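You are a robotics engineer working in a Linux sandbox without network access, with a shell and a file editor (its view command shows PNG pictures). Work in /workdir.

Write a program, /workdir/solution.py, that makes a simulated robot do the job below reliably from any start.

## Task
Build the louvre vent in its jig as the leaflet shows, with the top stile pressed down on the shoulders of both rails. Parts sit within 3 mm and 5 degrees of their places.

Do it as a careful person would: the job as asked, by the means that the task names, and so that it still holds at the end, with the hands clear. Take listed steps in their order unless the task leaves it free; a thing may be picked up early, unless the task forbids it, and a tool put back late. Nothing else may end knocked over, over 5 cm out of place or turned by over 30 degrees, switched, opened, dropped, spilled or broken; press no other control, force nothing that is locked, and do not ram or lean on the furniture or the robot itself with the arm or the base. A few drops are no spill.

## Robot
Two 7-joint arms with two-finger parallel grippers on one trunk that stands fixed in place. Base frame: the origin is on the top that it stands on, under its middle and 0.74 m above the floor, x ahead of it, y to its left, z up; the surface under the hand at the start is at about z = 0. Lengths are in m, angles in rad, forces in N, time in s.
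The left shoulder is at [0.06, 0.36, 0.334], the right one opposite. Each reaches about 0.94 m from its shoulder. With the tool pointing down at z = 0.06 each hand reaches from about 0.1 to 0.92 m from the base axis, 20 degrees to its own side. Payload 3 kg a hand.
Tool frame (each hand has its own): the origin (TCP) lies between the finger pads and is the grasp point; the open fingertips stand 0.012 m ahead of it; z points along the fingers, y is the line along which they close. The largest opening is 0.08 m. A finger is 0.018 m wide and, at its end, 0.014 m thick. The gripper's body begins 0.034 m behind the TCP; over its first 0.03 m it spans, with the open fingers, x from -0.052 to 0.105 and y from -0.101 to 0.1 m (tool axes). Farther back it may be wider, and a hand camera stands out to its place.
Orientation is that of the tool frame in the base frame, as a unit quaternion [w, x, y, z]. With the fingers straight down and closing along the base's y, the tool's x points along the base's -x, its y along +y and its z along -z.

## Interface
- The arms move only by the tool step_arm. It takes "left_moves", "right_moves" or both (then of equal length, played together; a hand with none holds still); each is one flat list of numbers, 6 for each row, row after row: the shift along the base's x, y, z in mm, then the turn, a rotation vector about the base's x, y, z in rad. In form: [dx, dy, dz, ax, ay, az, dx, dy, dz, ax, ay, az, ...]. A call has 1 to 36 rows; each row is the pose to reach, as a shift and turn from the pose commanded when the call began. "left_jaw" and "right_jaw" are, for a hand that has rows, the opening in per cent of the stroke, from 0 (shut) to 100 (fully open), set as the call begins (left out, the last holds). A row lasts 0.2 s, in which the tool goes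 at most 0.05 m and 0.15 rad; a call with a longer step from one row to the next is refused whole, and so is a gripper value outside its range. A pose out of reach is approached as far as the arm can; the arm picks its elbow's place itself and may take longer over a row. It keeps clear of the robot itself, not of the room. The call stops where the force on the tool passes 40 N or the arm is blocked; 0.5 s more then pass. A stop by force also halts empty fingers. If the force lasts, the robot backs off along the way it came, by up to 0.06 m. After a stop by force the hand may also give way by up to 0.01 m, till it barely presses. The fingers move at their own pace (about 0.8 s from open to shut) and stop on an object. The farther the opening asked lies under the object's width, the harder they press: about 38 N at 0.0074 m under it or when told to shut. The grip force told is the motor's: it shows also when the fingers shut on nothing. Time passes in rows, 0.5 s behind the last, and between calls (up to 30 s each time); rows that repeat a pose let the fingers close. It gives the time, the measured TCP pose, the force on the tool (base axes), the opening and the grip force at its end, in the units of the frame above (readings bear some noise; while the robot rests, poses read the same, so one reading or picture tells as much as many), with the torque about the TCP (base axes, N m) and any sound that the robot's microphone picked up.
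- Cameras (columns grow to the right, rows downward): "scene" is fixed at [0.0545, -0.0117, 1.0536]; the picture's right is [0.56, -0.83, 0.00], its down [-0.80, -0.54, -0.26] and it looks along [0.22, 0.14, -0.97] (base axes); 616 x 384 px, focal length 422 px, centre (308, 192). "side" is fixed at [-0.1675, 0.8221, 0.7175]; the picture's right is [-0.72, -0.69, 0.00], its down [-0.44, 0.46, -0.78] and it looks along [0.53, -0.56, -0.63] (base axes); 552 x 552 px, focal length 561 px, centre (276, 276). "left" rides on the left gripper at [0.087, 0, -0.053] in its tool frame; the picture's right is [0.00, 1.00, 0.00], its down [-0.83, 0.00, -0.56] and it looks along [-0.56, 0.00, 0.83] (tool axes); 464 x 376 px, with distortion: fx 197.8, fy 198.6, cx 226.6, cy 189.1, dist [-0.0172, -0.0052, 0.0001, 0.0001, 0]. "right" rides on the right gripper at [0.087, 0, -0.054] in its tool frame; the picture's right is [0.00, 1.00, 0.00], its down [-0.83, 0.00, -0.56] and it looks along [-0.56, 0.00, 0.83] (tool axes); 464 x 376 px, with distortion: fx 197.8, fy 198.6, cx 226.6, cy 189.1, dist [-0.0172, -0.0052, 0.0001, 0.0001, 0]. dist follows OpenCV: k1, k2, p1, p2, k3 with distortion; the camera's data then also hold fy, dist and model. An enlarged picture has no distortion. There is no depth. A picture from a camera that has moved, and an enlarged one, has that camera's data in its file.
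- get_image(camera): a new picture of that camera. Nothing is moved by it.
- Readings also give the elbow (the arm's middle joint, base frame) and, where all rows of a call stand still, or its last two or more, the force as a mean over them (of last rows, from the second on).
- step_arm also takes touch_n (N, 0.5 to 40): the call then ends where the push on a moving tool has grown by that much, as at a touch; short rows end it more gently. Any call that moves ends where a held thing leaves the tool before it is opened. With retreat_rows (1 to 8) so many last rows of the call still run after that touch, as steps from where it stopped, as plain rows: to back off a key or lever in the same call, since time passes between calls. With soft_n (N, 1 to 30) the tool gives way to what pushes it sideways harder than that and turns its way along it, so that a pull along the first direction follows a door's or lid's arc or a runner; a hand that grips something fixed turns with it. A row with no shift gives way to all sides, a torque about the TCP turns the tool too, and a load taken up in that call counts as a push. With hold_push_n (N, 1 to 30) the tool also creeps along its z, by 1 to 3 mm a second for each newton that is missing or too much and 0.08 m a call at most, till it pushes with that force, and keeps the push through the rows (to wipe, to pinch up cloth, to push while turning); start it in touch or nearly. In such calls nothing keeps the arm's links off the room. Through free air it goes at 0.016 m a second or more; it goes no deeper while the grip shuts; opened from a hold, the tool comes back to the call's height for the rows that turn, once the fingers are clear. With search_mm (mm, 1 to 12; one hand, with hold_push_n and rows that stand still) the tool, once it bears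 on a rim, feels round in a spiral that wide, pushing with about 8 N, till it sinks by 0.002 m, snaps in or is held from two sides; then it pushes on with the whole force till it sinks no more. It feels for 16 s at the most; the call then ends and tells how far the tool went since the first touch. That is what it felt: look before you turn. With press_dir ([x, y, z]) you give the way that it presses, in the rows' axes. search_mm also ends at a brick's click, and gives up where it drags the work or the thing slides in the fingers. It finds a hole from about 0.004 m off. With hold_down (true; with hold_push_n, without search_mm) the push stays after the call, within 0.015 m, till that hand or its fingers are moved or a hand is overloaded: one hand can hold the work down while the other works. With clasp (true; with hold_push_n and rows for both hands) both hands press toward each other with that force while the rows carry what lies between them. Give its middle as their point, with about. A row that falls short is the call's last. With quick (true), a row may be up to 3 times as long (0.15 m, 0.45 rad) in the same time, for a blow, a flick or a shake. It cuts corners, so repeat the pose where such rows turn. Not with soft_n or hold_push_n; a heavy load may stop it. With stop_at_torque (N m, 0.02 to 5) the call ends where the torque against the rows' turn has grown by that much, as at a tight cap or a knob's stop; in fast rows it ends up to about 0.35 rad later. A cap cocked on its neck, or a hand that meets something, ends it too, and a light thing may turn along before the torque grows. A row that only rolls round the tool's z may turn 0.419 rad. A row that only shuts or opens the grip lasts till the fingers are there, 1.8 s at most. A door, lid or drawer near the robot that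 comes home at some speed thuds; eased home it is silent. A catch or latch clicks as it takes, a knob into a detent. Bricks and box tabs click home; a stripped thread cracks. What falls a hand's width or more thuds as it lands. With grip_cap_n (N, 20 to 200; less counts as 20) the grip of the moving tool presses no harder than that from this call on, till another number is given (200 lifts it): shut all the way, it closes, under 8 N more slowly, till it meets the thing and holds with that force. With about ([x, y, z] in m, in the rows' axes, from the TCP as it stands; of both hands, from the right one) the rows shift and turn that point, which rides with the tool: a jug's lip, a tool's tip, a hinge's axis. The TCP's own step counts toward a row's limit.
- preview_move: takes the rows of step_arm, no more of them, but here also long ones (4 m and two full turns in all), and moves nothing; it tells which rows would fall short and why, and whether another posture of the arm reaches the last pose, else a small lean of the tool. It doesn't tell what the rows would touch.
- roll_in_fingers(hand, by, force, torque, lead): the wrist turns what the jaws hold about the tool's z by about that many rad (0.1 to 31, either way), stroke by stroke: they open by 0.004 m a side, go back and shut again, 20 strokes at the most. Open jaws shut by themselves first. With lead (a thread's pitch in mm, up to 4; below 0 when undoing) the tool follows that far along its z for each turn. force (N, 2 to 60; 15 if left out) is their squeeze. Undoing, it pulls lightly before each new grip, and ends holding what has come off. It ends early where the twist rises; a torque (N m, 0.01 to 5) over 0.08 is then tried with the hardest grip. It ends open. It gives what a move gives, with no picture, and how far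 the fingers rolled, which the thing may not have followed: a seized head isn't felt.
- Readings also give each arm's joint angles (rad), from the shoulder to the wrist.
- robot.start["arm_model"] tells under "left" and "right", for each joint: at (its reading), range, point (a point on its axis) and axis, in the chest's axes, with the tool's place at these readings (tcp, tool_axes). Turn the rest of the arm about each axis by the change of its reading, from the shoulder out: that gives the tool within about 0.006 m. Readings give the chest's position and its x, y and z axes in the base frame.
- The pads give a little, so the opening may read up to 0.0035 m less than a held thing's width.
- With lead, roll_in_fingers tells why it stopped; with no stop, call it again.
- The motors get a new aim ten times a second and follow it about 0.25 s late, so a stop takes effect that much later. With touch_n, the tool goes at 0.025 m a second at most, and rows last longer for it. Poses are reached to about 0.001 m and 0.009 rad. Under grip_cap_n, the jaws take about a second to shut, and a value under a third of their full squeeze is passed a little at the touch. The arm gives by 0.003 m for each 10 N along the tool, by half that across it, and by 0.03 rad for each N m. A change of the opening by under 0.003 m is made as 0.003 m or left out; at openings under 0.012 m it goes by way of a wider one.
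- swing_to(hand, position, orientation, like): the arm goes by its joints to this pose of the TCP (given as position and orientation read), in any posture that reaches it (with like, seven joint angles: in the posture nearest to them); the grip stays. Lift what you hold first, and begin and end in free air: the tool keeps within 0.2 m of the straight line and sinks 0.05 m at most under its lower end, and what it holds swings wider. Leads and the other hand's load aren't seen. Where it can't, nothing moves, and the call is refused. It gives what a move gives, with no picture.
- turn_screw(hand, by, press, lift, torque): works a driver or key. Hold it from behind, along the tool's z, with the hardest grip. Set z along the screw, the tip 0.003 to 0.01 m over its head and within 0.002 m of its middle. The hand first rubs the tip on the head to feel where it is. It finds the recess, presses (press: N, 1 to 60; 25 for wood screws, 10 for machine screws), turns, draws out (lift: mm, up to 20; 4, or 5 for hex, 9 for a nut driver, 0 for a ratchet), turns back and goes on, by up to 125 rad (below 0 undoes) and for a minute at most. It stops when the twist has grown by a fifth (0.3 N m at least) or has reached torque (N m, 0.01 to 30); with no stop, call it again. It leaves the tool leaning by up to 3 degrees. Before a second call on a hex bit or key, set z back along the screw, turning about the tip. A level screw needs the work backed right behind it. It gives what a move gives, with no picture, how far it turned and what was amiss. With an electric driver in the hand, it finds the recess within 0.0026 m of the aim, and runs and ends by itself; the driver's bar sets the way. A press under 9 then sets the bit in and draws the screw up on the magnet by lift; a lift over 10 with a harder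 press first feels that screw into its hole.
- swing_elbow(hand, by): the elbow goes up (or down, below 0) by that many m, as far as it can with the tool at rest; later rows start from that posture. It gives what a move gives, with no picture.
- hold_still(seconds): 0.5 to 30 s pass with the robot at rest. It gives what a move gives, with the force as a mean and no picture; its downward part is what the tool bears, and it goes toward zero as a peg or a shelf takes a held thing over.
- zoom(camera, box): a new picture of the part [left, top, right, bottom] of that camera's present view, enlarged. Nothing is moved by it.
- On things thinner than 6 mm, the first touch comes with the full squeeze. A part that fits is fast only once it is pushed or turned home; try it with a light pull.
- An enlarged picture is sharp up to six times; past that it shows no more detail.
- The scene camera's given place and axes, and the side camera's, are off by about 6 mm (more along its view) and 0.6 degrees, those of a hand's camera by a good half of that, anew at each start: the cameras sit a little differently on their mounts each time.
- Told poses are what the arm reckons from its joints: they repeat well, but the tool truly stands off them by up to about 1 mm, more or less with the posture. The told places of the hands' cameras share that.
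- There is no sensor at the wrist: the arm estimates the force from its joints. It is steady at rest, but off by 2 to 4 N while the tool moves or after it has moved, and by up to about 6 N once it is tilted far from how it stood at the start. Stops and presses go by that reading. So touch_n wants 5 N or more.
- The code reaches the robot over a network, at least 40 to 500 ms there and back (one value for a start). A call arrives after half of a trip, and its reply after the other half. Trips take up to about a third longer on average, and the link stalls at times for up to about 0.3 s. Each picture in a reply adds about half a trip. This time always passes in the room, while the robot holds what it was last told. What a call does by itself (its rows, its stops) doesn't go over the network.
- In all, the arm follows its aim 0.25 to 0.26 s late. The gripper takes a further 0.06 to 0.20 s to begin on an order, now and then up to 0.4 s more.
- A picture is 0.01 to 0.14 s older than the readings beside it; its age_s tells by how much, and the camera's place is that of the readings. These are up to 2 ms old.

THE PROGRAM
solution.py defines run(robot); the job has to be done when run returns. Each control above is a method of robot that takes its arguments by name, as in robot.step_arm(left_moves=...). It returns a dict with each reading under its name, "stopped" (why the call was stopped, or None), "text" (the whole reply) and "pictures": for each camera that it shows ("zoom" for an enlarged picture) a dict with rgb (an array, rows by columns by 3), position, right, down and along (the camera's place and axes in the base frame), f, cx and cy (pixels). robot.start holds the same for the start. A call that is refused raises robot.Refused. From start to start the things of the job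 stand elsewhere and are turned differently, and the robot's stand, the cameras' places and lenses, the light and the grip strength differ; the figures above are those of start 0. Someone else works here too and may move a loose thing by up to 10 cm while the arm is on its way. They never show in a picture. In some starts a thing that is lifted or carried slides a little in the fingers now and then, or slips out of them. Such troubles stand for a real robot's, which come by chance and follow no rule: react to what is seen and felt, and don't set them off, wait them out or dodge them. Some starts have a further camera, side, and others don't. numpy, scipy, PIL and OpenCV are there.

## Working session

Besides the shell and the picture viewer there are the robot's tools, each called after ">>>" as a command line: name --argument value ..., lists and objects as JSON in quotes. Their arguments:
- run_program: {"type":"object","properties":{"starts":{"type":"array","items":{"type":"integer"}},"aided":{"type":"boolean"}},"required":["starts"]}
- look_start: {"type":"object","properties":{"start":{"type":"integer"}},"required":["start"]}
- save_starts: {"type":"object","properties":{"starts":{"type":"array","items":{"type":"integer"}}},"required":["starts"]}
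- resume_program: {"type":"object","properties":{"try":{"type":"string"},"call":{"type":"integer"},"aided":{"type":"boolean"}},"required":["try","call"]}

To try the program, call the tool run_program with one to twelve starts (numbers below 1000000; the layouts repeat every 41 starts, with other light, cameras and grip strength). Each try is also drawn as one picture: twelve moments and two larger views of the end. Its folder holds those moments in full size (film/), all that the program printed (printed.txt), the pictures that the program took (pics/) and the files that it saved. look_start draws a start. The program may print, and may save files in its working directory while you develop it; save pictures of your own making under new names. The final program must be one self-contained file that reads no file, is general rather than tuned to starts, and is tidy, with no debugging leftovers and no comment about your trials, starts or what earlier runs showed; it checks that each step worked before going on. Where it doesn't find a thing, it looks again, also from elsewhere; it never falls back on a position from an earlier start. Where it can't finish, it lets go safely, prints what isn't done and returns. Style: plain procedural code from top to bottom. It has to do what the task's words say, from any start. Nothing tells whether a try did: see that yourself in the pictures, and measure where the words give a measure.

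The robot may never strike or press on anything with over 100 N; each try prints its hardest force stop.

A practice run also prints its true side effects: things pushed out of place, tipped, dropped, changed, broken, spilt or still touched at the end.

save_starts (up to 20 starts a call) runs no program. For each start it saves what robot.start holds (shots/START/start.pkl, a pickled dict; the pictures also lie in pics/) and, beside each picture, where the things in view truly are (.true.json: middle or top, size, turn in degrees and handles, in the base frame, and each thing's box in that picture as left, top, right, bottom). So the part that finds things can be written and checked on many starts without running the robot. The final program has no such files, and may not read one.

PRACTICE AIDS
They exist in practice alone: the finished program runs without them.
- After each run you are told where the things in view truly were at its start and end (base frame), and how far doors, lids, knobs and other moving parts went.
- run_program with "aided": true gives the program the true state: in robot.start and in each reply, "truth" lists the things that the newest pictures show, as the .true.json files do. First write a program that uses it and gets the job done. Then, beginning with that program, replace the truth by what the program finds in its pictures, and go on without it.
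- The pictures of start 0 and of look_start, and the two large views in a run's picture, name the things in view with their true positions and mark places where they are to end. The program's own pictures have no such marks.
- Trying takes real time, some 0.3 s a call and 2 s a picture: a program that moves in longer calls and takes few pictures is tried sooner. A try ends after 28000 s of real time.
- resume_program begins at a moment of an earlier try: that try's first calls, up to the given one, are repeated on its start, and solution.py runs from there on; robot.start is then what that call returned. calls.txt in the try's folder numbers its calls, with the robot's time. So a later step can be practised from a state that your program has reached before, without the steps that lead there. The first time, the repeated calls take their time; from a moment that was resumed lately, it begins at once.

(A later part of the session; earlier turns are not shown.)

```bash
cd /workdir; cat src/d_plan.py
```

```text
# ---------------------------------------------------------------- planning

BACK_OFF = 0.07
LIFT = 0.06
HOVER = 0.015
LEAN = 33 * DEG
LYING_THINGS = block((-1, 2), (-2, 2), (-1, 0.038))[None]


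def boxes_of(things):
    return np.concatenate([np.zeros((0, 4, 4))] + [carried(thing.pose, thing.model.boxes) for thing in things])


def work_area(job):
    """Two opposite corners of the part of the table, round the jig, over which things are handled."""
    return job.jig.pose[:3, 3] + [[-0.08, -0.4, 0], [0.24, 0.4, 0]]


def obstacles_for(job, arm, without=None):
    """What stands in this arm's way while the other one is parked; the table comes first."""
    things = [thing for thing in job.things if thing is not without]
    return np.concatenate([TABLE, CAMERA_POST, OUT_OF_BOUNDS, boxes_of(things), arm.other.base, link_boxes(arm.other, PARK)[:2]])


def body_clearance(arm, joints, hand, obstacles):
    """Room between the arm's links and the obstacles, and between the arm's own parts. 'hand' holds boxes in the tool frame."""
    links, hand = link_boxes(arm, joints), carried(tool_at(arm, joints), hand)
    own = np.concatenate([np.broadcast_to(arm.base, joints.shape[:-1] + arm.base.shape), links[..., :4, :, :]], -3)
    return np.minimum.reduce([clearance(links, obstacles), clearance(links[..., 3:, :, :], own[..., :3, :, :]),
                              clearance(hand, own), clearance(hand, np.array([arm.keep_out, arm.other.keep_out]))])


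def crowding(gap, least=0.0):
    """A cost for little room, infinite for too little."""
    return np.where(gap > least, 1.5 * np.exp(-np.maximum(gap - least, 0) / 0.006), np.inf)


def along(paths, steps=4):
    """More poses between those of each path."""
    share = np.arange(steps)[:, None] / steps
    between = moved(paths[:, :-1, None], share * difference(paths[:, :-1], paths[:, 1:])[:, :, None])
    return np.concatenate([between.reshape(len(paths), steps * (paths.shape[1] - 1), 4, 4), paths[:, -1:]], 1)


def add_postures(job, arm, paths, costs, obstacles, most=150):
    """Finds the best posture for each of the cheapest tool paths. Gives the whole costs, and the joints along each path.

    The longer a step has been tried in vain, the more chance is mixed into the costs, so that other ways get their turn.
    """
    def effort(joints):
        result = strain(arm, joints)
        good = np.isfinite(result)
        result[good] += crowding(body_clearance(arm, joints[good], GRIPPER[4:], obstacles), 0.008)
        return np.where(good, result + 0.1 * np.abs(joints - arm.joints).max(-1), np.inf)

    def best_of(joints, ratings, ranks):
        return np.take_along_axis(joints, np.argsort(ratings, 1)[:, ranks, None], 1)

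    costs = costs + min(job.chance, 5) * job.random.random(len(costs))
    total, joints = np.full(len(paths), np.inf), np.full(paths.shape[:2] + (7,), np.nan)
    chosen = np.argsort(costs)[:min(most, np.isfinite(costs).sum())]
    if len(chosen):
        tried = postures(arm, paths[chosen, 1])
        tried = best_of(tried, strain(arm, tried), np.r_[0:12, 12:48:2])
        tried = best_of(tried, effort(tried), [0, 1, 3, 7])
        tried = [follow(arm, tried, paths[chosen, :1]), tried]
        for k in range(2, paths.shape[1]):
            tried.append(follow(arm, tried[-1], paths[chosen, k, None]))
        tried = np.stack(tried, 2)
        efforts = effort(tried).max(2)
        total[chosen], joints[chosen] = costs[chosen] + efforts.min(1), tried[np.arange(len(chosen)), efforts.argmin(1)]
    return total, joints


def plan_picks(job, arm, part, places, numbers, most=150):
    """For the part at these places and its grips of these numbers: the cost, the opening to come with and the joints to start from."""
    model, obstacles = part.model, obstacles_for(job, arm, part)
    tools = places @ model.grips[numbers]
    paths = np.stack([tools @ shift(z=-BACK_OFF), tools, raised(tools, LIFT)], 1)
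    costs, openings = np.full(len(tools), np.inf), np.zeros(len(tools))
    usable = np.flatnonzero((tools[:, 2, 2] < -0.2) & (clearance(gripper_boxes(model.grips[numbers], model.widths[numbers] + 0.006), model.boxes) > 0.002))
    for spare, risk in ((0.018, 0.0), (0.012, 0.3), (0.007, 1.0)):
        opening = model.widths[numbers[usable]] + spare
        hands = gripper_boxes(along(paths[usable], 3), opening[:, None])
        cost = model.grip_costs[numbers[usable]] + risk + crowding(clearance(hands, obstacles[1:]).min(1))
        better = (cost < costs[usable]) & (clearance(hands[:, 3], TABLE) > 0)
        costs[usable[better]], openings[usable[better]] = cost[better], opening[better]
    costs, joints = add_postures(job, arm, paths, costs + 1 + tools[:, 2, 2], obstacles, most)
    return Record(costs=costs, openings=openings, joints=joints[:, 0])


def plan_puts(job, arm, part, seats, depth, grips, widths, lean):
    """For each grip: the cost of lowering the part by 'depth' into the best seat, that seat, the way in and its first joints."""
    model, obstacles = part.model, obstacles_for(job, arm, part)
    seats = (seats[:, None] @ model.symmetries).reshape(-1, 4, 4)
    ways = 0.045 * SIDES
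    hovers = np.repeat(raised(seats, depth + HOVER), len(ways), 0)
    entries = raised(hovers @ pose(np.tile(ways, (len(seats), 1))), 0.04 if depth < 0.02 else 0.005)
    seats = np.repeat(seats, len(ways), 0)
    entry_costs = crowding(clearance(carried(entries, model.boxes), obstacles), 0.012)
    entry_costs[clearance(carried(along(np.stack([entries, hovers], 1)), model.boxes), obstacles).min(1) < 0.003] = np.inf

    upright = (seats[:, None] @ grips)[..., 2, 2]
    s, g = np.nonzero((upright < -np.cos(lean)) & np.isfinite(entry_costs)[:, None])
    plan = Record(costs=np.full(len(grips), np.inf), seats={}, entries={}, joints={})
    if len(s):
        tools = seats[s] @ grips[g]
        paths = np.stack([entries[s] @ grips[g], hovers[s] @ grips[g], tools, tools @ shift(z=-0.05)], 1)
        gaps = clearance(gripper_boxes(paths, widths[g, None] + 0.004), obstacles)
        off_centre = length((tools - seats[s])[:, :2, 3])
        costs = entry_costs[s] + 0.5 * crowding(gaps.min(1), -0.002) + crowding(gaps[:, 0], 0.008) + 10 * (1 + upright[s, g]) + 15 * off_centre
        costs, joints = add_postures(job, arm, paths, costs, obstacles)
        for k in np.argsort(-costs):
            plan.costs[g[k]], plan.seats[g[k]], plan.entries[g[k]], plan.joints[g[k]] = costs[k], seats[s[k]], entries[s[k]], joints[k, 0]
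    return plan


def plan_meeting(job, giver, part, given, taken):
    """Where one hand can pass the part to the other: the cost, and the joints that both start from."""
    model, arms, random = part.model, (giver, giver.other), job.random
    meetings = pose(random.uniform(*work_area(job) + np.outer((0.14, 0.4), Z), (20000, 3)), Rotation.from_quat(random.normal(size=(20000, 4))).as_matrix())
    tools = [meetings @ given, meetings @ taken]
    wrists = [apply(tool, [(0, 0, -0.21)])[:, 0] for tool in tools]
    over_work = np.exp(-(length((meetings - job.jig.pose)[:, :2, 3]) / 0.25) ** 2)
    costs = 6 * meetings[:, 2, 3] + 1.5 * over_work
    guess = costs + 8 * np.maximum(0.2 - (wrists[0] - wrists[1])[:, 1] * np.sign(giver.points[0, 1]), 0)
    for arm, tool, wrist in zip(arms, tools, wrists):
        guess += 60 * (length(wrist - arm.points[0]) - 0.52) ** 2 + 20 * np.maximum(0.24 - wrist[:, 2], 0) + 3 * np.maximum(tool[:, 2, 2], 0)
    chosen = np.argsort(guess)[:250]
    costs = costs[chosen] + crowding(clearance(carried(meetings[chosen], model.boxes), obstacles_for(job, giver, part)), 0.02)
    joints = []
    for arm, tool, backs in zip(arms, tools, ((0, -BACK_OFF), (-BACK_OFF, 0))):
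        paths, obstacles = tool[chosen, None] @ shift(z=np.array(backs)), obstacles_for(job, arm, part)
        costs = costs + crowding(clearance(gripper_boxes(paths, 0.06), obstacles).min(1), 0.02)
        costs, found = add_postures(job, arm, paths, costs, obstacles)
        joints.append(found)
    good = np.flatnonzero(np.isfinite(costs))
    giving, taking = joints[0][good, :, None], joints[1][good, None]
    for arm, these, those in ((arms[0], giving, taking), (arms[1], taking, giving)):
        body = np.concatenate([link_boxes(arm.other, those), gripper_boxes(tool_at(arm.other, those), 0.06)], -3)
        costs[good] += crowding(clearance(link_boxes(arm, these), body).min((1, 2)), 0.008)
    best = np.argmin(costs)
    return Record(cost=costs[best], giver=joints[0][best, 0], taker=joints[1][best, 0])


def plan_transfer(job, part, step):
    """The cheapest way to bring the part into a seat of this step: with one hand, from hand to hand, or else there and back again."""
    model, holders = part.model, [arm for arm in job.arms if arm.load is part]
    grips = np.concatenate([model.grips, [arm.grip for arm in holders] or np.zeros((0, 4, 4))])
    widths, numbers = np.r_[model.widths, [arm.width for arm in holders]], np.arange(len(model.grips))
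    puts = {arm: plan_puts(job, arm, part, step.seats, step.depth, grips, widths, LEAN) for arm in job.arms}
    if holders:
        picks = {arm: Record(costs=np.r_[numbers + np.inf, 0 if arm in holders else np.inf]) for arm in job.arms}
    else:
        picks = {arm: plan_picks(job, arm, part, part.pose, numbers) for arm in job.arms}

    def passing(given, onward):
        taken = np.argsort(onward + model.grip_costs)[:min(np.isfinite(onward).sum(), 60)]
        hands = [gripper_boxes(grips[k], widths[k] + spare) for k, spare in ((given, 0.012), (taken, 0.024))]
        return taken, onward[taken] + model.grip_costs[taken] + 2 * crowding(clearance(hands[0][:, None], hands[1]), 0.012)

    direct = {arm: picks[arm].costs + puts[arm].costs for arm in job.arms}
    plans = [Record(cost=costs.min(), arm=arm, given=costs.argmin(), meeting=None) for arm, costs in direct.items()]
    onward = {arm: puts[arm].costs[numbers] for arm in job.arms}
    for _ in range(2):
        pairs = []
        for arm in job.arms:
            given = np.flatnonzero(np.isfinite(picks[arm].costs))
            taken, costs = passing(given, onward[arm.other])
            pairs += [(picks[arm].costs[given[i]] + costs[i, j], arm, given[i], taken[j]) for i, j in np.argwhere(np.isfinite(costs))]
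        pairs.sort(key=lambda pair: pair[0])
        for cost, arm, given, taken in pairs[:8] + pairs[8::max(len(pairs) // 12, 1)]:
            if min(known.cost for known in plans) > cost + 8:
                meeting = plan_meeting(job, arm, part, grips[given], grips[taken])
                plans.append(Record(cost=cost + meeting.cost + 2, arm=arm, given=given, taken=taken, meeting=meeting))
        best = min(plans, key=lambda known: known.cost)
        if np.isfinite(best.cost):
            best.picks, best.puts = picks[best.arm], puts[best.arm]
            return best
        onward = {arm: passing(numbers, onward[arm.other])[1].min(1, initial=np.inf) + 6 for arm in job.arms}
    return None


def ways_left(job, part, places, numbers, obstacles):
    """How far a lying part has yet to be drawn from each of these places, round the obstacles, till a hand has room for one of these grips."""
    model, steps = part.model, np.arange(-16, 17) * 0.012
    cells = shift(*np.meshgrid(steps, steps)) @ part.pose
    free = clearance(carried(raised(cells, 0.002), model.boxes), obstacles) > -0.003
    tight = np.concatenate([obstacles, [arm.keep_out for arm in job.arms]])
    room = np.max([clearance(gripper_boxes(cells @ model.grips[k], model.widths[k] + 0.018), tight) for k in numbers], 0)
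    ways = 0.5 * length(cells[..., :3, 3] - work_area(job).mean(0)) + 15 * np.maximum(0.012 - room, 0)
    for _ in range(30):
        ways = np.where(free, np.minimum(ways, minimum_filter(ways, 3) + 0.012), np.inf)
    return (ways + 2 * length((cells - places[:, None, None])[..., :3, 3])).min((1, 2))


def plan_drag(job, part, step):
    """How shut fingertips can draw a lying part to where it can be gripped, or nearer to such a place. None if they cannot."""
    model, lengthwise = part.model, np.argmax(part.model.half)
    obstacles = np.concatenate([obstacles_for(job, job.arms[0], part)[1:], job.arms[0].base])
    angles, distances = np.array(list(itertools.product(np.arange(0, 360, 22.5) * DEG, (0.02, 0.03, 0.04, 0.055, 0.075, 0.1, 0.14, 0.19)))).T
    slides = shift(distances * np.cos(angles), distances * np.sin(angles))
    ends = slides @ part.pose
    rubbing = clearance(carried(raised(along(np.stack([np.broadcast_to(part.pose, ends.shape), ends], 1), 10), 0.002), model.boxes), obstacles)
    free = (rubbing.min(1) > np.minimum(rubbing[:, 0], 0.004) - 0.001) & np.all(np.abs(ends - job.jig.pose)[:, :2, 3] < [0.32, 0.52], 1)
    slides, ends = slides[free], ends[free]
    from_above = np.argsort(model.grip_costs + 12 * (part.pose @ model.grips)[:, 2, 2])[:12]
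    if not len(ends) or abs(part.pose[2, lengthwise]) > 0.5:
        return None
    gripping = np.full(len(ends), 13.0)
    for arm in job.arms:
        puts = plan_puts(job, arm, part, step.seats, step.depth, model.grips[from_above], model.widths[from_above], LEAN)
        picks = plan_picks(job, arm, part, np.repeat(ends, len(from_above), 0), np.tile(from_above, len(ends)), 600)
        gripping = np.minimum(gripping, (picks.costs.reshape(len(ends), -1) + np.minimum(puts.costs, 5)).min(1))
    worth = gripping + 40 * ways_left(job, part, ends, from_above[:6], obstacles) + 6 * distances[free]

    shares, yaws, tilts = np.array(list(itertools.product((0, -0.3, 0.3, -0.6, 0.6), np.arange(0, 360, 22.5) * DEG, np.array(TILTS[:5]) * DEG))).T
    height = np.delete(np.abs(part.pose[2, :3]) * model.half, lengthwise).sum() + 0.009 * np.abs(np.sin(tilts)) + 0.014 * abs(part.pose[2, lengthwise])
    spots = part.pose[:3, 3] + np.outer(shares * model.half[lengthwise], part.pose[:3, lengthwise]) + np.outer(height, Z)
    tools = pose(spots) @ turn(Z, yaws) @ turn(Y, np.pi + tilts) @ shift(z=-0.012)
    touches, best = np.stack([tools @ shift(z=-BACK_OFF), tools], 1), Record(cost=np.inf)
    for arm in job.arms:
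        obstacles = obstacles_for(job, arm, part)

        def rated(paths, costs):
            gaps = clearance(gripper_boxes(along(paths, 3), 0.0), obstacles[1:]).min(1)
            return add_postures(job, arm, paths, costs + crowding(gaps, 0.001), obstacles, 400)

        handling = 4 * np.abs(shares) + 3 * np.abs(tilts)
        t, s = np.array(list(itertools.product(np.argsort(rated(touches, handling)[0])[:12], range(len(slides))))).T
        costs, joints = rated(np.concatenate([touches[t], slides[s, None] @ touches[t, ::-1]], 1), handling[t] + worth[s])
        n = costs.argmin()
        if costs[n] < best.cost:
            best = Record(cost=costs[n], arm=arm, joints=joints[n, 0], spot=inv(part.pose) @ tools[t[n]], slide=slides[s[n]])
    return best if np.isfinite(best.cost) else None


def plan_press(job, part, spot):
    """The arm that presses on this spot of the part with shut fingertips, and its joints above the spot."""
    tools = pose(spot) @ turn(Z, np.arange(0, 360, 15) * DEG) @ turn(Y, np.pi) @ shift(z=-0.012)
    paths, plans = np.stack([raised(tools, 0.035), tools], 1), []
    for arm in job.arms:
        obstacles = obstacles_for(job, arm, part)
        costs, joints = add_postures(job, arm, paths, crowding(clearance(gripper_boxes(tools, 0.0), obstacles), -0.012), obstacles)
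        plans.append((costs.min() + np.abs(arm.other.joints - PARK).max(), arm, joints[costs.argmin(), 0]))
    cost, arm, joints = min(plans, key=lambda plan: plan[0])
    if not np.isfinite(cost):
        raise Setback(f"no hand can press on the {part.model.name}")
    return arm, joints


def plan_looks(job, arm, points, covers, distance, count):
    """Stations (cost, joints) from which the arm's camera sees the points, each from another side."""
    yaw, tilt, roll = job.random.uniform((-np.pi, 0, -np.pi), (np.pi, 45 * DEG, np.pi), (300, 3)).T
    cameras = pose(points.mean(0)) @ turn(Z, yaw) @ turn(X, np.pi + tilt) @ turn(Z, roll) @ shift(z=-distance) @ turn(X, -10 * DEG)
    tools, obstacles = cameras @ inv(MOUNT), obstacles_for(job, arm)
    blocked = hidden(np.tile(points, (len(tools), 1)), np.repeat(cameras[:, :3, 3], len(points), 0), covers).reshape(len(tools), -1).mean(1)
    costs = 4 * blocked + 40 * np.maximum(0.1 - tools[:, 0, 3], 0) + crowding(clearance(gripper_boxes(tools, 0.08), obstacles), 0.025)
    costs, joints = add_postures(job, arm, np.stack([tools, tools], 1), costs, obstacles, 100)
    stations, here = [], arm.joints
    while len(stations) < count and np.isfinite(costs).any():
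        best = np.argmin(costs + np.nan_to_num(0.5 * np.abs(joints[:, 0] - here).max(1)))
        here = joints[best, 0]
        stations.append((costs[best], here))
        costs = costs + 2 * np.exp(-(length(difference(cameras[best], cameras)[:, 3:]) / (60 * DEG)) ** 2)
        costs = costs + 3 * np.exp(-(length((cameras - cameras[best])[:, :3, 3]) / distance / (30 * DEG)) ** 2)
    return stations


def load_boxes(arm):
    """The hand and what it holds, in the tool frame."""
    hand = gripper_boxes(np.eye(4), arm.opening)
    return np.concatenate([hand, carried(inv(arm.grip), arm.load.model.boxes)]) if arm.load else hand


def plan_route(job, arm, goal):
    """Postures through which the arm gets to the goal joints by straight joint moves, clear of everything.

    Routes are grown from both ends till two meet: first upward and back along the arm's trail, then at random.
    A load stays low and over the work area, where it can be found again if it falls.
    """
    other, hand, random = arm.other, load_boxes(arm), job.random
    things = [thing for thing in job.things if thing is not arm.load and thing is not other.load]
    obstacles = np.concatenate([LYING_THINGS, CAMERA_POST, OUT_OF_BOUNDS, boxes_of(things), other.base, link_boxes(other, other.joints),
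                                carried(tool_at(other, other.joints), load_boxes(other))])

    def room(joints):
        return np.minimum(clearance(carried(tool_at(arm, joints), hand), obstacles), body_clearance(arm, joints, hand, obstacles))

    def advance(start, target):
        way = np.linspace(start, target, int(length(target - start) / 0.025) + 2)
        free = room(way) > np.minimum((end_gaps - 0.002 + 0.03 * length(way[:, None] - ends)).min(1), 0.027 - 0.015 * leniency)
        if arm.load:
            places, marks = tool_at(arm, way)[:, :3, 3], np.r_[end_tools[:, :3, 3], [work_area(job).mean(0) + 0.22 * Z]]
            free &= np.maximum(marks.min(0) - places, places - marks.max(0)).max(1) < 0.04 + 0.4 * leniency ** 2
        return target if free.all() else way[max(free.argmin() - 2, 0)]

    def shortened(route):
        stops, kept = np.concatenate([np.linspace(a, b, 3, endpoint=False) for a, b in zip(route, route[1:])] + [route[-1:]]), [0]
        while kept[-1] < len(stops) - 1:
            ahead = range(len(stops) - 1, kept[-1] + 1, -1)
            kept.append(next((k for k in ahead if np.all(advance(stops[kept[-1]], stops[k]) == stops[k])), kept[-1] + 1))
        return stops[kept]

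    ends = np.array([arm.joints, goal])
    end_tools, end_gaps, lifted = tool_at(arm, ends), room(ends), [ends]
    for height in (0.04, 0.08, 0.13, 0.19, 0.26):
        lifted.append(follow(arm, lifted[-1], raised(end_tools, height)))
    trees, hints = [[ends[:1]], [ends[1:]]], [[pair[0] for pair in lifted] + arm.trail, [pair[1] for pair in lifted]]
    for attempt, leniency in enumerate(np.linspace(0, 1, 700)):
        hint, side = divmod(attempt % 130, 2)
        if hint < len(hints[side]):
            target = hints[side][hint]
        elif attempt % 4 < 2:
            target = trees[side][random.integers(len(trees[side]))][-1] + random.normal(size=7) * 0.25
        else:
            target = random.dirichlet((1, 1, 0.7)) @ np.r_[ends, [MIDWAY]] + random.normal(size=7) * random.uniform(0, 0.7)
        if np.isfinite(strain(arm, target)):
            for tree in (trees[side], trees[1 - side]):
                route = min(tree, key=lambda route: length(route[-1] - target))
                target = advance(route[-1], target)
                tree.append(np.r_[route, [target]] if np.any(target != route[-1]) else route)
            if np.all(trees[0][-1][-1] == trees[1][-1][-1]):
                return shortened(shortened(np.r_[trees[1][-1], trees[0][-1][-2::-1]])[::-1])[1:]
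    raise Setback(f"no free way for the {arm.name} arm")
```

```bash
cd /workdir; cat src/e_fit.py src/f_find.py src/g_act.py
```

```text
# ---------------------------------------------------------------- measuring things in pictures

TINTS = dict(wood=(0.28, -0.45), slat=(0.31, -0.39), green=(-0.11, -0.27))
SAMPLE_STEP = 6


def project(view, points):
    """The pixels at which a view shows the points, and their distance along it."""
    local = (points - view.pose[:3, 3]) @ view.pose[:3, :3]
    return view.centre + view.f * local[..., :2] / np.maximum(local[..., 2:], 0.01), local[..., 2]


def rays(view, pixels):
    return np.c_[(pixels - view.centre) / view.f, np.ones(len(pixels))] @ view.pose[:3, :3].T


def in_frame(view, pixels, border=0):
    return np.all((pixels >= border) & (pixels <= np.array(view.rgb.shape[1::-1]) - 1 - border), axis=-1)


def sample(image, pixels):
    pixels = np.clip(pixels, -9, 9999).astype(np.float32)
    return cv2.remap(image, pixels[..., 0], pixels[..., 1], cv2.INTER_LINEAR)


def likeness(rgb, colour):
    """How well white-balanced pixels (1 is the table's brightness) match a colour, from 0 to 1."""
    if colour == "paper":
        return np.clip((rgb[..., 1] - 0.6) / 0.3, 0, 1)
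    rgb, tint = rgb + 0.02, np.array(TINTS[colour], np.float32)
    red, blue = np.log(rgb[..., 0] / rgb[..., 1]), np.log(rgb[..., 2] / rgb[..., 1])
    depth = (red * tint[0] + blue * tint[1]) / (tint @ tint)
    stray = (red * tint[1] - blue * tint[0]) / length(tint)
    score = np.clip((depth - 0.3) / 0.3, 0, 1) * np.clip((0.22 - np.abs(stray)) / 0.1, 0, 1)
    return score * np.clip((1.05 - rgb[..., 1]) / 0.3, 0, 1) if colour == "slat" else score


def visible_samples(model, T, view, covers):
    """Points on the model's edges that the view shows, their edges' numbers, and how these edges' faces are turned to it.

    The points lie closer together where an edge is nearer to the camera.
    """
    edges, eye = model.edges, view.pose[:3, 3]
    local_eye = apply(inv(T), eye)
    ways = unit(edges[:, 1] - edges[:, 0])
    runs = dot(edges[:, :2] - local_eye, ways[:, None])
    distances = np.maximum(length(np.cross(edges[:, 0] - local_eye, ways)), MM * view.f / SAMPLE_STEP)
    first, last = np.arcsinh(runs.T / distances)
    counts = np.round((last - first) * view.f / SAMPLE_STEP).astype(int)
    index = np.repeat(np.arange(len(edges)), counts)
    share = np.concatenate([np.arange(1, n + 1) / (n + 1) for n in counts])
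    run = distances[index] * np.sinh(first[index] + share * (last - first)[index]) - runs[index, 0]
    points = edges[index, 0] + run[:, None] * ways[index]
    toward = unit(local_eye - points)
    facing = dot(edges[index, 2:], toward[:, None])
    keep = np.where(model.hollow[index], (facing[:, 0] > 0.12) & (toward[:, 2] * np.sign(points[:, 2]) > 0.3), facing.max(1) > 0.12)
    pixels, depth = project(view, apply(T, points))
    keep &= in_frame(view, pixels, 5) & (depth > 0.02)
    for k in range(1 + model.owner.max()):
        keep[keep] &= ~(hidden(points[keep], local_eye, model.boxes[k, None]) & (model.owner[index[keep]] != k))
    keep[keep] &= ~hidden(apply(T, points[keep]), eye, np.concatenate([covers, view.covers]))
    return points[keep], index[keep], facing[keep]


def edge_candidates(model, T, view, covers, spread):
    """Searches across each visible edge of the model for the edges in the picture that it may be."""
    points, index, facing = visible_samples(model, T, view, covers)
    if len(points) < 4:
        return None
    edges, rows = model.edges[index], np.arange(len(points))
    pixels, depth = project(view, apply(T, points))
    tangent = unit(project(view, apply(T, points + 0.01 * (edges[:, 1] - edges[:, 0])))[0] - pixels)
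    front, back = edges[rows, 2 + facing.argmax(1)], edges[rows, 3 - facing.argmax(1)]
    inward = project(view, apply(T, points + MM * unit(front * dot(front, back)[:, None] - back)))[0] - pixels
    normal = tangent[:, ::-1] * [1, -1]
    normal *= np.where(dot(inward, normal) > 0, -1, 1)[:, None]
    outline = (facing.min(1) < 0) & ~model.hollow[index]
    ends = outline & (np.abs(unit(edges[:, 1] - edges[:, 0])[:, model.half.argmax()]) < 0.5)

    gradient = np.c_[normal, -dot(normal, pixels - view.centre) / view.f] * (view.f / depth)[:, None] @ view.pose[:3, :3].T
    jacobian = np.c_[gradient, np.cross(points @ T[:3, :3].T, gradient)]
    reach = int(np.clip(3 * length(jacobian @ spread).max() + 3, 4, 90))

    steps = np.arange(-reach - 4, reach + 5)
    line = pixels[:, None] + steps[None, :, None] * normal[:, None]
    profile = np.mean([sample(view.rgb, line + k * tangent[:, None]) for k in (-2, -1, 0, 1, 2)], 0)
    contrast = length(profile[:, 2:] - profile[:, :-2]) / (profile[:, 1:-1].mean(2) + 0.15)
    before, middle, after = contrast[:, 2:-4], contrast[:, 3:-3], contrast[:, 4:-2]
    match = likeness(profile, model.colour)
    inside, outside = np.maximum(match[:, 2:-6], match[:, 1:-7]), match[:, 7:-1]
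    weight = middle ** 2 / (middle ** 2 + 0.08 ** 2) * inside * np.where(outline[:, None], 1 - 0.55 * outside, 0.6)
    weight *= (middle > before) & (middle >= after) & in_frame(view, line[:, 4:-4], 3)
    offset = steps[4:-4] + 0.5 * (before - after) / np.minimum(before - 2 * middle + after, -1e-6)
    best = np.argsort(-weight, axis=1)[:, :6]
    return outline, ends, jacobian, np.take_along_axis(offset, best, 1), np.take_along_axis(weight, best, 1)


def nearest_edges(offsets, weights, expected, width):
    """For each guess and sample: the offset of the likeliest edge, and its weight."""
    weights = weights * np.exp(-0.5 * ((offsets - expected[..., None]) / width) ** 2)
    return offsets[np.arange(len(offsets)), weights.argmax(-1)], weights.max(-1)


def doubt(shift_mm, turn_deg, axes=np.eye(3), lever=(0, 0, 0)):
    """Likely errors of a pose along 'axes', as columns. It turns about the point that lies 'lever' from its origin."""
    spread = np.zeros((6, 6))
    spread[:3, :3], spread[3:, 3:] = axes * np.multiply(shift_mm, MM), axes * np.multiply(turn_deg, DEG)
    spread[:3, 3:] = np.cross(lever, spread[3:, 3:].T).T
    return spread


def fit(model, T, views, spread, covers):
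    """Lays the model's edges on those in the views. Gives the pose, a merit, and the share of the outline that was found.

    As 'sides' that share is plain; as 'outline' it is lowered where the thing's ends were not found.
    """
    random = np.random.default_rng(0)
    state, rest = np.zeros(6), 1.0
    for guesses in (48, 12, 1):
        found = [edge_candidates(model, moved(T, spread @ state), view, covers, spread * rest) for view in views]
        if not any(found):
            return Record(pose=T, sides=0.0, outline=0.0, merit=-np.inf, count=0)
        outline, ends, effect, offsets, weights = map(np.concatenate, zip(*filter(None, found)))
        jacobian = effect @ spread
        trials = random.normal(size=(guesses, 6)) * rest * 1.2
        trials[0] = 0
        for width in np.r_[np.geomspace(np.clip(np.median(length(jacobian)) * rest * 0.6, 1.5, 14), 1, 10), 1, 1]:
            offset, weight = nearest_edges(offsets, weights, trials @ jacobian.T, width)
            weighted = (weight * 0.3 / width ** 2)[..., None] * jacobian
            trials = np.linalg.solve(weighted.swapaxes(1, 2) @ jacobian + np.eye(6), (np.einsum("gnj,gn->gj", weighted, offset) - state)[..., None])[..., 0]
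        weight = nearest_edges(offsets, weights, trials @ jacobian.T, 1.2)[1]
        best = np.argmax(weight.sum(1) - 1.5 * dot(trials + state, trials + state))
        state, weight, rest = state + trials[best], weight[best], rest * 0.2
    seen = weight > 0.15
    sides, ends_share = seen[outline].sum() / (outline.sum() + 3), (seen[ends].sum() + 2) / (ends.sum() + 3)
    return Record(pose=moved(T, spread @ state), merit=np.sum(weight - 0.12), information=(0.3 * weight[:, None] * effect).T @ effect,
                  sides=sides, outline=min(sides, ends_share + 0.3), count=outline.sum())


# ---------------------------------------------------------------- finding things

def masked(view, boxes):
    """The pixels in which the view shows any of the boxes."""
    height, width = view.rgb.shape[:2]
    pixels = np.stack(np.meshgrid(np.arange(1, width, 3), np.arange(1, height, 3)), -1)
    mask = hidden(view.pose[:3, 3] + 2 * rays(view, pixels.reshape(-1, 2)), view.pose[:3, 3], boxes)
    return cv2.resize(mask.reshape(pixels.shape[:2]).astype(np.float32), (width, height)) > 0.2


def evidence(view, model, known):
    """How each pixel speaks for a further thing of this kind, from -1 to 1."""
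    if model is LEAFLET:
        blank = cv2.morphologyEx(cv2.GaussianBlur(view.rgb, (0, 0), 1), cv2.MORPH_CLOSE, np.ones((15, 15)))
        bright, warm = np.clip(6 * (blank[..., 2] - 1.1), -1, 1), np.clip(25 * (blank[..., 0] / blank[..., 2] - 1), 0, 1)
        result = 0.7 * np.minimum(bright, warm) - 0.2
    else:
        match = {colour: likeness(view.rgb, colour) for colour in TINTS}
        result = match[model.colour] * (1 - 0.6 * cv2.GaussianBlur(match[model.colour], (0, 0), view.f / 10)) + np.maximum.reduce(list(match.values())) - 1
        known = [thing for thing in known if (thing.model.colour == "green") == (model.colour == "green")]
    result[masked(view, np.concatenate([view.covers, boxes_of(known)]))] = 0
    return cv2.GaussianBlur(result.astype(np.float32), (0, 0), 1)


def reach_down(model, T):
    """How far the part reaches below its middle."""
    return -(T[..., 2, :3] @ model.edges[~model.hollow, 0].T).min(-1)


def lying(model, states):
    """Poses for rows of x, y, height of the lowest point, yaw, pitch and roll."""
    x, y, lift, yaw, pitch, roll = np.moveaxis(states, -1, 0)
    T = flat(x, y, lift, yaw) @ turn(Y, pitch) @ turn(X, roll) @ model.rest
    return T if model is LEAFLET else raised(T, reach_down(model, T))


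def skin(model):
    """Points spread evenly just inside the model's edges."""
    edges = model.edges[~model.hollow, :2]
    lengths = length(edges[:, 1] - edges[:, 0])
    marks = np.c_[lengths.cumsum() - lengths, lengths.cumsum() - 1e-9].ravel()
    return 0.92 * np.stack([np.interp(np.linspace(0, lengths.sum(), 40), marks, edges[..., k].ravel()) for k in range(3)], -1)


def seen_at(views, maps, points):
    """What each view's map holds where it shows the points."""
    return np.array([sample(image, project(view, points)[0]) for view, image in zip(views, maps)])


def search(model, views, known):
    """The poses at which a further thing of this kind best explains the views, best first."""
    random, count = np.random.default_rng(len(known)), 12000
    maps, spots = [evidence(view, model, known) for view in views], skin(model)
    free = np.array([1, 1, 1, 1, 1, 1] if len(model.grips) else [1, 1, 0, 1, 0, 0])
    states = random.uniform((0.1, -0.5, -0.25, -np.pi, -np.pi / 2, -np.pi / 2), (0.8, 0.6, 0.15, np.pi, np.pi / 2, np.pi / 2), (count, 6)) * free
    states[:, 2] = np.maximum(states[:, 2], 0) ** 2 / 0.15
    states[::2, 2:] = states[::2, 2:] * [0, 1, 0, 0] + np.outer(random.integers(2, size=count // 2), [0, 0, 0, np.pi / 2]) * free[2:]
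    if model is LEAFLET:
        states[:, 3] /= 5
        spots = np.r_[spots, random.uniform(-0.9, 0.9, (60, 3)) * model.half]
    else:
        eyes, ways = [], []
        for view, image in zip(views, maps):
            ways.append(rays(view, np.argwhere(image > 0.3)[:, ::-1]))
            eyes.append(np.tile(view.pose[:3, 3], (len(ways[-1]), 1)))
        eyes, ways = np.concatenate(eyes), np.concatenate(ways)
        on_table = np.flatnonzero((ways[:, 2] < 0) & np.all(np.abs((eyes - ways * (eyes / ways)[:, 2:])[:, :2] - [0.35, 0.08]) < [0.5, 0.68], 1))
        if not len(on_table):
            return []
        chosen = random.choice(on_table, count)
        states[:, :2] = (eyes[chosen] + ways[chosen] * ((lying(model, states)[:, 2, 3] - eyes[chosen, 2]) / ways[chosen, 2])[:, None])[:, :2]

    def rate(states):
        score = seen_at(views, maps, apply(lying(model, states), spots)).mean((0, 2))
        return score - 0.02 * np.tanh(states[:, 2] / 0.01 + np.abs(states[:, 4]) / 0.1) - 0.3 * states[:, 2]

    def best_apart(states, scores, most):
        poses, kept = lying(model, states), []
        marks = np.c_[poses[:, :3, 3], 0.03 * np.cos(2 * states[:, 3]), 0.03 * np.sin(2 * states[:, 3])]
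        while len(kept) < most and np.isfinite(scores).any():
            kept.append(scores.argmax())
            scores = np.where(length(marks - marks[kept[-1]]) < 0.03, -np.inf, scores)
        return states[kept]

    states = best_apart(states, rate(states), 40)
    for size in np.geomspace(1, 0.1, 16):
        steps = random.normal(size=(len(states), 24, 6)) * [0.015, 0.015, 0.015, 0.15, 0.2, 0.4] * free * size
        tried = states[:, None] + steps * (random.random(steps.shape) < np.linspace(0, 0.9, 24)[:, None])
        tried[..., 2] = np.maximum(tried[..., 2], 0)
        states = tried[np.arange(len(tried)), rate(tried.reshape(-1, 6)).reshape(len(tried), -1).argmax(1)]
    return lying(model, best_apart(states, rate(states), 4))


def measure(model, T, views, covers, rough=1.0):
    """Fits a thing that stands or lies somewhere near T, trying each way that it may be rolled."""
    level = doubt(np.array([3, 3, 1.5]) * rough, np.array([0.2, 0.2, 2]) * rough)
    if len(model.grips):
        T = T @ inv(model.rest)
        square = pose(T[:3, 3] * [1, 1, 0], axes_along(Z, np.cross(Z, T[:3, 0]) + 1e-9))
        tilted = pose(T[:3, 3], axes_along(np.cross(T[:3, 0], square[:3, 1]), square[:3, 1]))
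        rolls = turn(X, np.arange(8 // len(model.symmetries)) * np.pi / 2) @ model.rest
        starts = raised(square @ rolls, reach_down(model, rolls)) if abs(T[2, 0]) < 0.2 and T[2, 3] < 0.04 else []
    else:
        starts = T @ shift(y=np.arange(-3, 4) * 0.02 if model is LEAFLET else np.zeros(1))
    results = [fit(model, start, views, level, covers) for start in starts]
    for result in results:
        result.merit *= 1.15
    if len(model.grips) and all(result.outline < 0.8 for result in results):
        free = doubt(3 * rough, np.array([10, 2, 2]) * rough, T[:3, :3])
        results += [fit(model, start, views, free, covers) for start in np.concatenate([T @ rolls, tilted @ rolls])]
    return max(results, key=lambda result: result.merit)


# ---------------------------------------------------------------- moving and looking

def forget(job, thing):
    """Marks a thing as one to be looked for, first round the place where it was."""
    job.things.remove(thing)
    job.last_seen, job.searches = thing.pose[:3, 3] * [1, 1, 0], 0


def note(job, reply):
    """Takes in the readings, and raises where a held part has gone."""
    job.stopped = reply.get("stopped")
    if "left the tool" in (job.stopped or ""):
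        name = "right" if "right" in job.stopped else "left"
        reply = job.robot.step_arm(**{name + "_moves": [0.0] * 24, name + "_jaw": 0})
    for arm in job.arms:
        w, x, y, z = reply[arm.name + "_orientation"]
        arm.told = pose(reply[arm.name + "_position"], Rotation.from_quat([x, y, z, w]).as_matrix())
        arm.joints, arm.force = np.array(reply[arm.name + "_joint angles"]), np.array(reply[arm.name + "_force"])
        arm.opening = reply[arm.name + "_finger_gap"]
        if arm.load:
            arm.load.pose = arm.told @ inv(arm.grip)
    for arm in job.arms:
        if arm.load and arm.opening < 0.4 * arm.width:
            part, arm.load, arm.aim = arm.load, None, arm.told
            if arm.other.load is not part:
                forget(job, part)
            raise Setback(f"the {part.model.name} slipped out of the {arm.name} hand")


def go(job, arm, goal, step=0.015, rest=0, opening=None, **options):
    """Moves the tool straight to the goal, or through a list of poses. Tells whether it got there without a stop."""
    start, rows = arm.aim, [arm.aim]
    for end in np.reshape(goal, (-1, 4, 4)):
        way = difference(rows[-1], end)
        count = int(np.ceil(max(length(way[:3]) / step, length(way[3:]) / (6 * min(step, 0.02)), 0.5)))
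        rows += list(moved(rows[-1], np.outer(np.arange(1, count + 1) / count, way)))
    rows = rows[1:] + rows[-1:] * rest
    rows = np.array(rows)[np.unique(np.linspace(0, len(rows) - 1, 36).round().astype(int))]
    options[arm.name + "_moves"] = (difference(start, rows) * [1000, 1000, 1000, 1, 1, 1]).ravel().tolist()
    if opening is not None:
        options[arm.name + "_jaw"] = float(np.clip(opening / 0.08 * 100, 0, 100))
    note(job, job.robot.step_arm(**options))
    way, got = difference(start, rows[-1]), difference(start, arm.told)
    arm.aim = moved(start, way * dot(got[:3], way[:3]) / max(dot(way[:3], way[:3]), 1e-9)) if job.stopped else rows[-1]
    if length(difference(arm.aim, arm.told)[:3]) > 0.002:
        arm.aim = arm.told
    return not job.stopped and length(difference(rows[-1], arm.told)[:3]) < 0.005


def feel(job, arm, goal, force=8.0, step=0.005):
    """Moves slowly toward the goal till something is touched. Gives how far short of it the tool ends."""
    go(job, arm, goal, step=step, rest=1, touch_n=force)
    return length((goal - arm.told)[:3, 3])


def set_jaws(job, arm, opening):
    go(job, arm, arm.aim, rest=2, opening=opening)


def swing(job, arm, joints):
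    """One straight joint move, in halves where the tool would stray too far from a straight line."""
    tools = tool_at(arm, np.linspace(arm.joints, joints, 21))
    places = tools[:, :3, 3]
    if length(places - np.linspace(places[0], places[-1], 21)).max() > 0.15 or places[:, 2].min() < places[[0, -1], 2].min() - 0.035:
        swing(job, arm, (arm.joints + joints) / 2)
        swing(job, arm, joints)
        return
    x, y, z, w = Rotation.from_matrix(tools[-1, :3, :3]).as_quat().tolist()
    arm.trail = [arm.joints] + arm.trail[:7]
    note(job, job.robot.swing_to(hand=arm.name, position=places[-1].tolist(), orientation=[w, x, y, z], like=joints.tolist()))
    arm.aim = arm.told if job.stopped else tools[-1]
    if job.stopped or length(arm.told[:3, 3] - places[-1]) > 0.005:
        raise Setback(f"the {arm.name} arm was stopped on its way: {job.stopped}")


def travel(job, arm, joints):
    if np.abs(arm.joints - joints).max() > 0.01:
        for waypoint in plan_route(job, arm, joints):
            swing(job, arm, waypoint)


def parked(arm):
    return np.abs(arm.joints - PARK).max() < 0.15


def park(job, arm):
    if not parked(arm):
        travel(job, arm, PARK)


def look(job, arm, points=None):
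    """A view from the hand's camera: all of it, or enlarged round the points."""
    lens = arm.lens
    size, corner = np.array(lens["rgb"].shape[1::-1], float), np.zeros(2)
    extent = size
    if points is not None:
        pixels = np.clip(project(Record(pose=arm.told @ MOUNT, f=lens["f"], centre=np.array([lens["cx"], lens["cy"]])), points)[0], 0, size)
        extent = size * np.clip(1.15 * (np.ptp(pixels, axis=0) / size).max() + 0.04, 0.2, 1)
        corner = np.clip((pixels.min(0) + pixels.max(0) - extent) / 2, 0, size - extent)
    picture = job.robot.zoom(camera=arm.name, box=np.r_[np.ceil(corner), np.floor(corner + extent)].tolist())["pictures"]["zoom"]
    told = pose(picture["position"], Rotation.from_matrix(np.array([picture["right"], picture["down"], picture["along"]]).T).as_matrix())
    covers = [gripper_boxes(arm.told, arm.opening)[:5], link_boxes(arm, arm.joints)[:4], arm.base, CAMERA_POST,
              gripper_boxes(arm.other.told, arm.other.opening), link_boxes(arm.other, arm.other.joints), arm.other.base]
    correction = arm.parked_correction if parked(arm) else arm.correction
    view = Record(arm=arm, told=told, pose=told @ correction, f=picture["f"], centre=np.array([picture["cx"], picture["cy"]]) - 0.5,
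                  rgb=cv2.GaussianBlur(picture["rgb"].astype(np.float32), (0, 0), 0.6), covers=np.concatenate(covers))
    if arm.white is None:
        arm.white = table_colour(view)
    view.rgb /= arm.white
    return view


def table_colour(view):
    """The colour of the bare, grey table in a view of it."""
    spots = np.stack(np.meshgrid(np.linspace(0.12, 0.55, 60), np.linspace(-0.4, 0.5, 120), 0), -1).reshape(-1, 3)
    pixels = project(view, spots)[0]
    colours = sample(view.rgb, pixels[None, in_frame(view, pixels) & ~hidden(spots, view.pose[:3, 3], view.covers)])[0] + 1
    warmth = colours[:, 0] / colours[:, 2]
    return np.median(colours[warmth < np.quantile(warmth, 0.6)], axis=0)


def looking_down(x, y, z, yaw, tilt):
    """The tool pose whose camera stands at x, y, z and looks 'tilt' off straight down, toward 'yaw'."""
    return flat(x, y, z, yaw - np.pi / 2) @ turn(X, np.pi + tilt) @ turn(Z, np.pi) @ inv(MOUNT)
```

```bash
cd /workdir; cat src/h_know.py
```

```text
# ---------------------------------------------------------------- knowing where everything is

SURVEY = ((0.36, 0.14, 0.5, 22), (0.24, 0.06, 0.52, 0), (0.32, 0.45, 0.52, 8))
UNSEEN_THINGS = Record(model=Record(boxes=block((0.2, 1), (-0.6, 0.9), (0, 0.28))[None]), pose=np.eye(4))


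def all_of(job, model):
    return [thing for thing in job.things if thing.model is model]


def corners(thing):
    return apply(thing.pose, thing.model.edges[~thing.model.hollow, 0])


def others(job, *things):
    return boxes_of([thing for thing in job.things if thing not in things])


def top_of(model, T):
    return T[2, 3] + reach_down(model, T)


def occupant(job, model, seat, proud=0.002):
    """The part that sits in this seat, or stands in it up to 'proud' too high."""
    for part in all_of(job, model):
        errors = difference(seat @ model.symmetries, part.pose)
        if (length(errors[0, :2]) < 0.005 and -0.004 < top_of(model, part.pose) - top_of(model, seat) < proud
                and length(errors[:, 3:]).min() < 5 * DEG and not any(arm.load is part for arm in job.arms)):
            return part
    return None


def steps_of(job):
    """The steps of the leaflet in their order: the kind of part, its seats, and how deep it goes into them."""
    pocket = raised(job.jig.pose, 0.024)
    bottom = occupant(job, STILE, pocket)
    base = bottom.pose if bottom else pocket
    slots = sorted(raised(base @ SLOTS, 0.055), key=lambda slot: -slot[1, 3])
    return ([Record(name="the bottom stile", model=STILE, seats=pocket[None], depth=0.012)]
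            + [Record(name=f"slat {k + 1}", model=SLAT, seats=slot[None], depth=0.024) for k, slot in enumerate(slots)]
            + [Record(name="the rails", model=RAIL, seats=raised(base @ MORTISES, 0.055), depth=0.024),
               Record(name="the top stile", model=STILE, seats=raised(base, 0.134)[None], depth=0.024)])


def built_in(job):
    return list(filter(None, (occupant(job, step.model, seat) for step in steps_of(job) for seat in step.seats)))


def loose(job, model):
    """The parts of this kind that are not built in, the nearest to the jig first."""
    seated = built_in(job)
    return sorted((part for part in all_of(job, model) if part not in seated), key=lambda part: length((part.pose - job.jig.pose)[:2, 3]))


def fit_standing(job, part, views):
    """Fits a slat or rail that stands in a hole, where it may lean and stand proud."""
    T = part.pose
    return fit(part.model, T, views, doubt((1, 1, 2), (1.5, 1.5, 1), T[:3, :3], -0.067 * np.sign(T[2, 2]) * T[:3, 2]), others(job, part))


def add_thing(job, model, T):
    job.things.append(Record(model=model, pose=T, studied=False, setbacks=0))
    return job.things[-1]


def find_in_rack(job, views):
    """Takes in the slats that stand in the rack. They tell which way its slots run, as its square outline doesn't."""
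    rack, options = all_of(job, RACK)[0], []
    for T in rack.pose @ turn(Z, np.array([0, np.pi / 2])):
        seats = [seat for seat in raised(T @ RACK_SLOTS, 0.052) if not occupant(job, SLAT, seat, 0.02)]
        trial = [add_thing(job, SLAT, seat) for seat in seats]
        results = [result for result in (fit_standing(job, slat, views) for slat in trial) if result.outline > 0.45]
        job.things = [thing for thing in job.things if thing not in trial]
        options.append((-len(seats), sum(result.merit for result in results), T, results))
    rack.pose, results = max(options, key=lambda option: option[:2])[2:]
    for result in sorted(results, key=lambda result: -result.merit)[:KIT[SLAT] - len(all_of(job, SLAT))]:
        add_thing(job, SLAT, result.pose).studied = True


def find(job, model, views):
    """Takes in one further thing of this kind, where the views show one."""
    covers = others(job)
    results = [measure(model, T, views, covers, 1.5) for T in search(model, views, job.things)]
    if len(model.grips):
        seats = [seat for step in steps_of(job) if step.model is model for seat in step.seats if not occupant(job, model, seat, 0.02)]
        results += [fit(model, raised(seat, proud), views, doubt((1.5, 1.5, 3), 1), covers) for seat in seats for proud in (0, 0.011, 0.022)]
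    solid, supports = boxes_of(all_of(job, model) + all_of(job, LEAFLET)), np.r_[TABLE, CAMERA_POST, covers]
    results = [result for result in results if result.outline > 0.5 and result.merit > 20
               and clearance(carried(result.pose, model.boxes[:1]), solid) > -0.005
               and clearance(carried(result.pose, model.boxes), supports) < 0.006]
    if results:
        add_thing(job, model, max(results, key=lambda result: result.merit).pose)
    return bool(results)


def missing(job):
    return [model for model, count in KIT.items() if len(all_of(job, model)) < count]


def find_missing(job, views):
    for model in missing(job):
        if model is SLAT and all_of(job, RACK):
            find_in_rack(job, views)
    for model in sorted(missing(job), key=lambda model: model is SLAT):
        while model in missing(job) and find(job, model, views):
            job.jig = all_of(job, JIG)[0]
        if model is RACK and all_of(job, RACK):
            find_in_rack(job, views)
        if not job.jig:
            return


def survey(job, scatter):
    """Wide views of the whole table from above, with both hands."""
    views = []
    job.things.append(UNSEEN_THINGS)
    try:
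        for arm in job.arms:
            park(job, arm.other)
            for x, y, z, tilt in SURVEY + scatter * job.random.uniform(-1, 1, (len(SURVEY), 4)) * [0.12, 0.12, 0.03, 12]:
                tool = looking_down(x, 0.05 + y * np.sign(arm.points[0, 1]), z, 0, tilt * DEG)
                costs, joints = add_postures(job, arm, np.array([[tool, tool]]), np.zeros(1), obstacles_for(job, arm))
                if np.isfinite(costs[0]):
                    travel(job, arm, joints[0, 0])
                    views.append(look(job, arm))
    finally:
        job.things.remove(UNSEEN_THINGS)
    return views


def tour(job, arms, points, covers, distance, count):
    """Takes the better placed of these arms to stations round the points, and gives it at each of them."""
    plans = {arm: plan_looks(job, arm, points, covers, distance, count) for arm in arms}
    arm = min(arms, key=lambda arm: sum(cost - 20 for cost, _ in plans[arm]) + 0.3 * np.abs(arm.other.joints - PARK).max())
    park(job, arm.other)
    for _, joints in plans[arm]:
        travel(job, arm, joints)
        yield arm


def take_stock(job):
    """Looks for whatever is missing: round the place where it was, then over the whole table, each time from elsewhere."""
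    while (missing(job) or not job.calibrated) and job.searches < 5:
        job.searches += 1
        for arm in job.arms:
            if arm.told[2, 3] < 0.22:
                feel(job, arm, raised(arm.aim, 0.22 - arm.told[2, 3]), 15)
        if job.last_seen is not None:
            area = job.last_seen + np.c_[CORNERS * 0.06, np.full(4, 0.02)]
            find_missing(job, [look(job, arm) for arm in tour(job, job.arms, area, others(job), 0.36, 3)])
        if missing(job):
            views = survey(job, job.searches > 1 or job.calibrated)
            find_missing(job, views)
            tall_things_known = not {LEAFLET, SLAT} & set(missing(job))
            if job.jig and not job.calibrated and (tall_things_known or job.searches > 2):
                calibrate(job, views)


def calibrate(job, wide_views):
    """Finds from views of the jig how the hand cameras truly sit, at work and when parked, and measures everything anew."""
    jig, sightings = job.jig, []
    for arm in job.arms:
        for _ in tour(job, [arm], corners(jig), others(job, jig), 0.24, 4):
            view = look(job, arm, corners(jig))
            seen = fit(JIG, jig.pose, [view], doubt(5, 1), others(job, jig))
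            if seen.outline > 0.5:
                noise = doubt(0.5, 0.1, lever=(view.pose - jig.pose)[:3, 3])
                sightings.append((view, seen.pose, np.linalg.inv(np.linalg.cholesky(np.linalg.inv(seen.information + 100 * np.eye(6)) + noise @ noise.T))))
    if min(sum(view.arm is arm for view, _, _ in sightings) for arm in job.arms) < 2:
        job.things, job.jig = [], None
        raise Setback("the jig was not seen well enough")

    def unpacked(values):
        place = flat(*(jig.pose[:2, 3] + values[:2]), 0, np.arctan2(jig.pose[1, 0], jig.pose[0, 0]) + values[2])
        return place, dict(zip(job.arms, moved(np.eye(4), values[3:].reshape(2, 6))))

    def errors(values):
        place, corrections = unpacked(values)
        return np.concatenate([weights @ difference(seen, view.pose @ inv(view.told @ corrections[view.arm]) @ place) for view, seen, weights in sightings]
                              + [values[3:] / np.tile([0.004] * 3 + [0.006] * 3, 2)])

    jig.pose, corrections = unpacked(least_squares(errors, np.zeros(15), x_scale=MM, loss="soft_l1", f_scale=2).x)
    for arm in job.arms:
        arm.correction = arm.parked_correction = corrections[arm]
        park(job, arm)
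    for arm in job.arms:
        view = look(job, arm, corners(jig))
        seen = fit(JIG, jig.pose, [view], doubt(0.7, 0.3, lever=(view.pose - jig.pose)[:3, 3]), others(job, jig))
        if seen.outline > 0.5:
            arm.parked_correction = inv(view.told) @ jig.pose @ inv(seen.pose) @ view.pose
    for view in wide_views:
        view.pose = view.told @ view.arm.correction
    job.things, job.calibrated, job.searches = [jig], True, 1
    find_missing(job, wide_views)


def study(job, part):
    """Measures a loose part from near by."""
    covers = others(job, part)
    views = [look(job, arm, apply(part.pose, 1.2 * part.model.edges[:, 0])) for arm in tour(job, job.arms, corners(part), covers, 0.27, 2)]
    result = measure(part.model, part.pose, views, covers)
    if result.outline < 0.6:
        forget(job, part)
        raise Setback(f"the {part.model.name} is not where it was")
    part.pose, part.studied = result.pose, True


def work_views(job, points, without=None):
    """Views of these points from both hands, each shifted so that it shows the jig and its stile just where they are known to be."""
    views = [look(job, arm, points) for arm in job.arms]
    for view, mark in itertools.product(views, (job.jig, occupant(job, STILE, raised(job.jig.pose, 0.024)))):
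        if mark and mark is not without:
            seen = fit(mark.model, mark.pose, [view], doubt(0.8, 0.02), others(job, mark))
            if seen.merit > 15:
                view.pose = mark.pose @ inv(seen.pose) @ view.pose
    return views


def measure_load(job, arm, mouth=None):
    """Finds how the part sits in the fingers, and to the mouth of its seat. The pads hold it square, but it may slide and turn between them."""
    part, model, grip = arm.load, arm.load.model, arm.grip
    closing, lengthwise = np.round(grip[:3, 1]), np.eye(3)[model.half.argmax()]
    pad_axes = axes_along(np.cross(lengthwise, closing), closing)
    squared = arm.told @ inv(pose(grip[:3, 3] * (1 - np.abs(closing)), axes_along(grip[:3, 2] * (1 - np.abs(closing)), closing)))

    def play(T, scale):
        return doubt((2 * scale, 1, 2 * scale), (0.1, 2 * scale, 0.6), T[:3, :3] @ pad_axes, (arm.told - T)[:3, 3])

    def near_views(T):
        part.pose = T
        return [look(job, each, corners(part)) for each in job.arms] if mouth is None else work_views(job, np.r_[corners(part), mouth])

    views, covers = near_views(squared), others(job, part)
    result = fit(model, squared, views, play(squared, 1), covers)
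    if result.outline < 0.75:
        wide = [look(job, each) for each in job.arms]
        maps = [evidence(view, model, [thing for thing in job.things if thing is not part]) for view in wide]
        along_pads, across_pads, angles = job.random.normal(size=(3, 6000)) * job.random.uniform(0.2, 1, 6000) * [[0.05], [0.01], [0.5]]
        slid = arm.told @ turn(Y, angles) @ inv(arm.told) @ squared @ pose(np.c_[along_pads, across_pads] @ pad_axes[:, ::2].T)
        likely = slid[np.argsort(-seen_at(wide, maps, apply(slid, skin(model))).mean((0, 2)))[[0, 1, 2, 4, 8, 16]]]
        results = [fit(model, T, views + wide, play(T, 2.5), covers) for T in [squared, *likely]]
        results[0].merit *= 1.05
        best = max(results, key=lambda result: result.merit).pose
        result = fit(model, best, near_views(best), play(best, 1), covers)
    if result.sides < 0.55:
        raise Setback(f"the {model.name} in the {arm.name} hand was not seen well enough")
    part.pose, arm.grip = result.pose, inv(result.pose) @ arm.told
    change = difference(grip, arm.grip)
    return length(change[:3]) < 0.006 and length(change[3:]) < 5 * DEG
```

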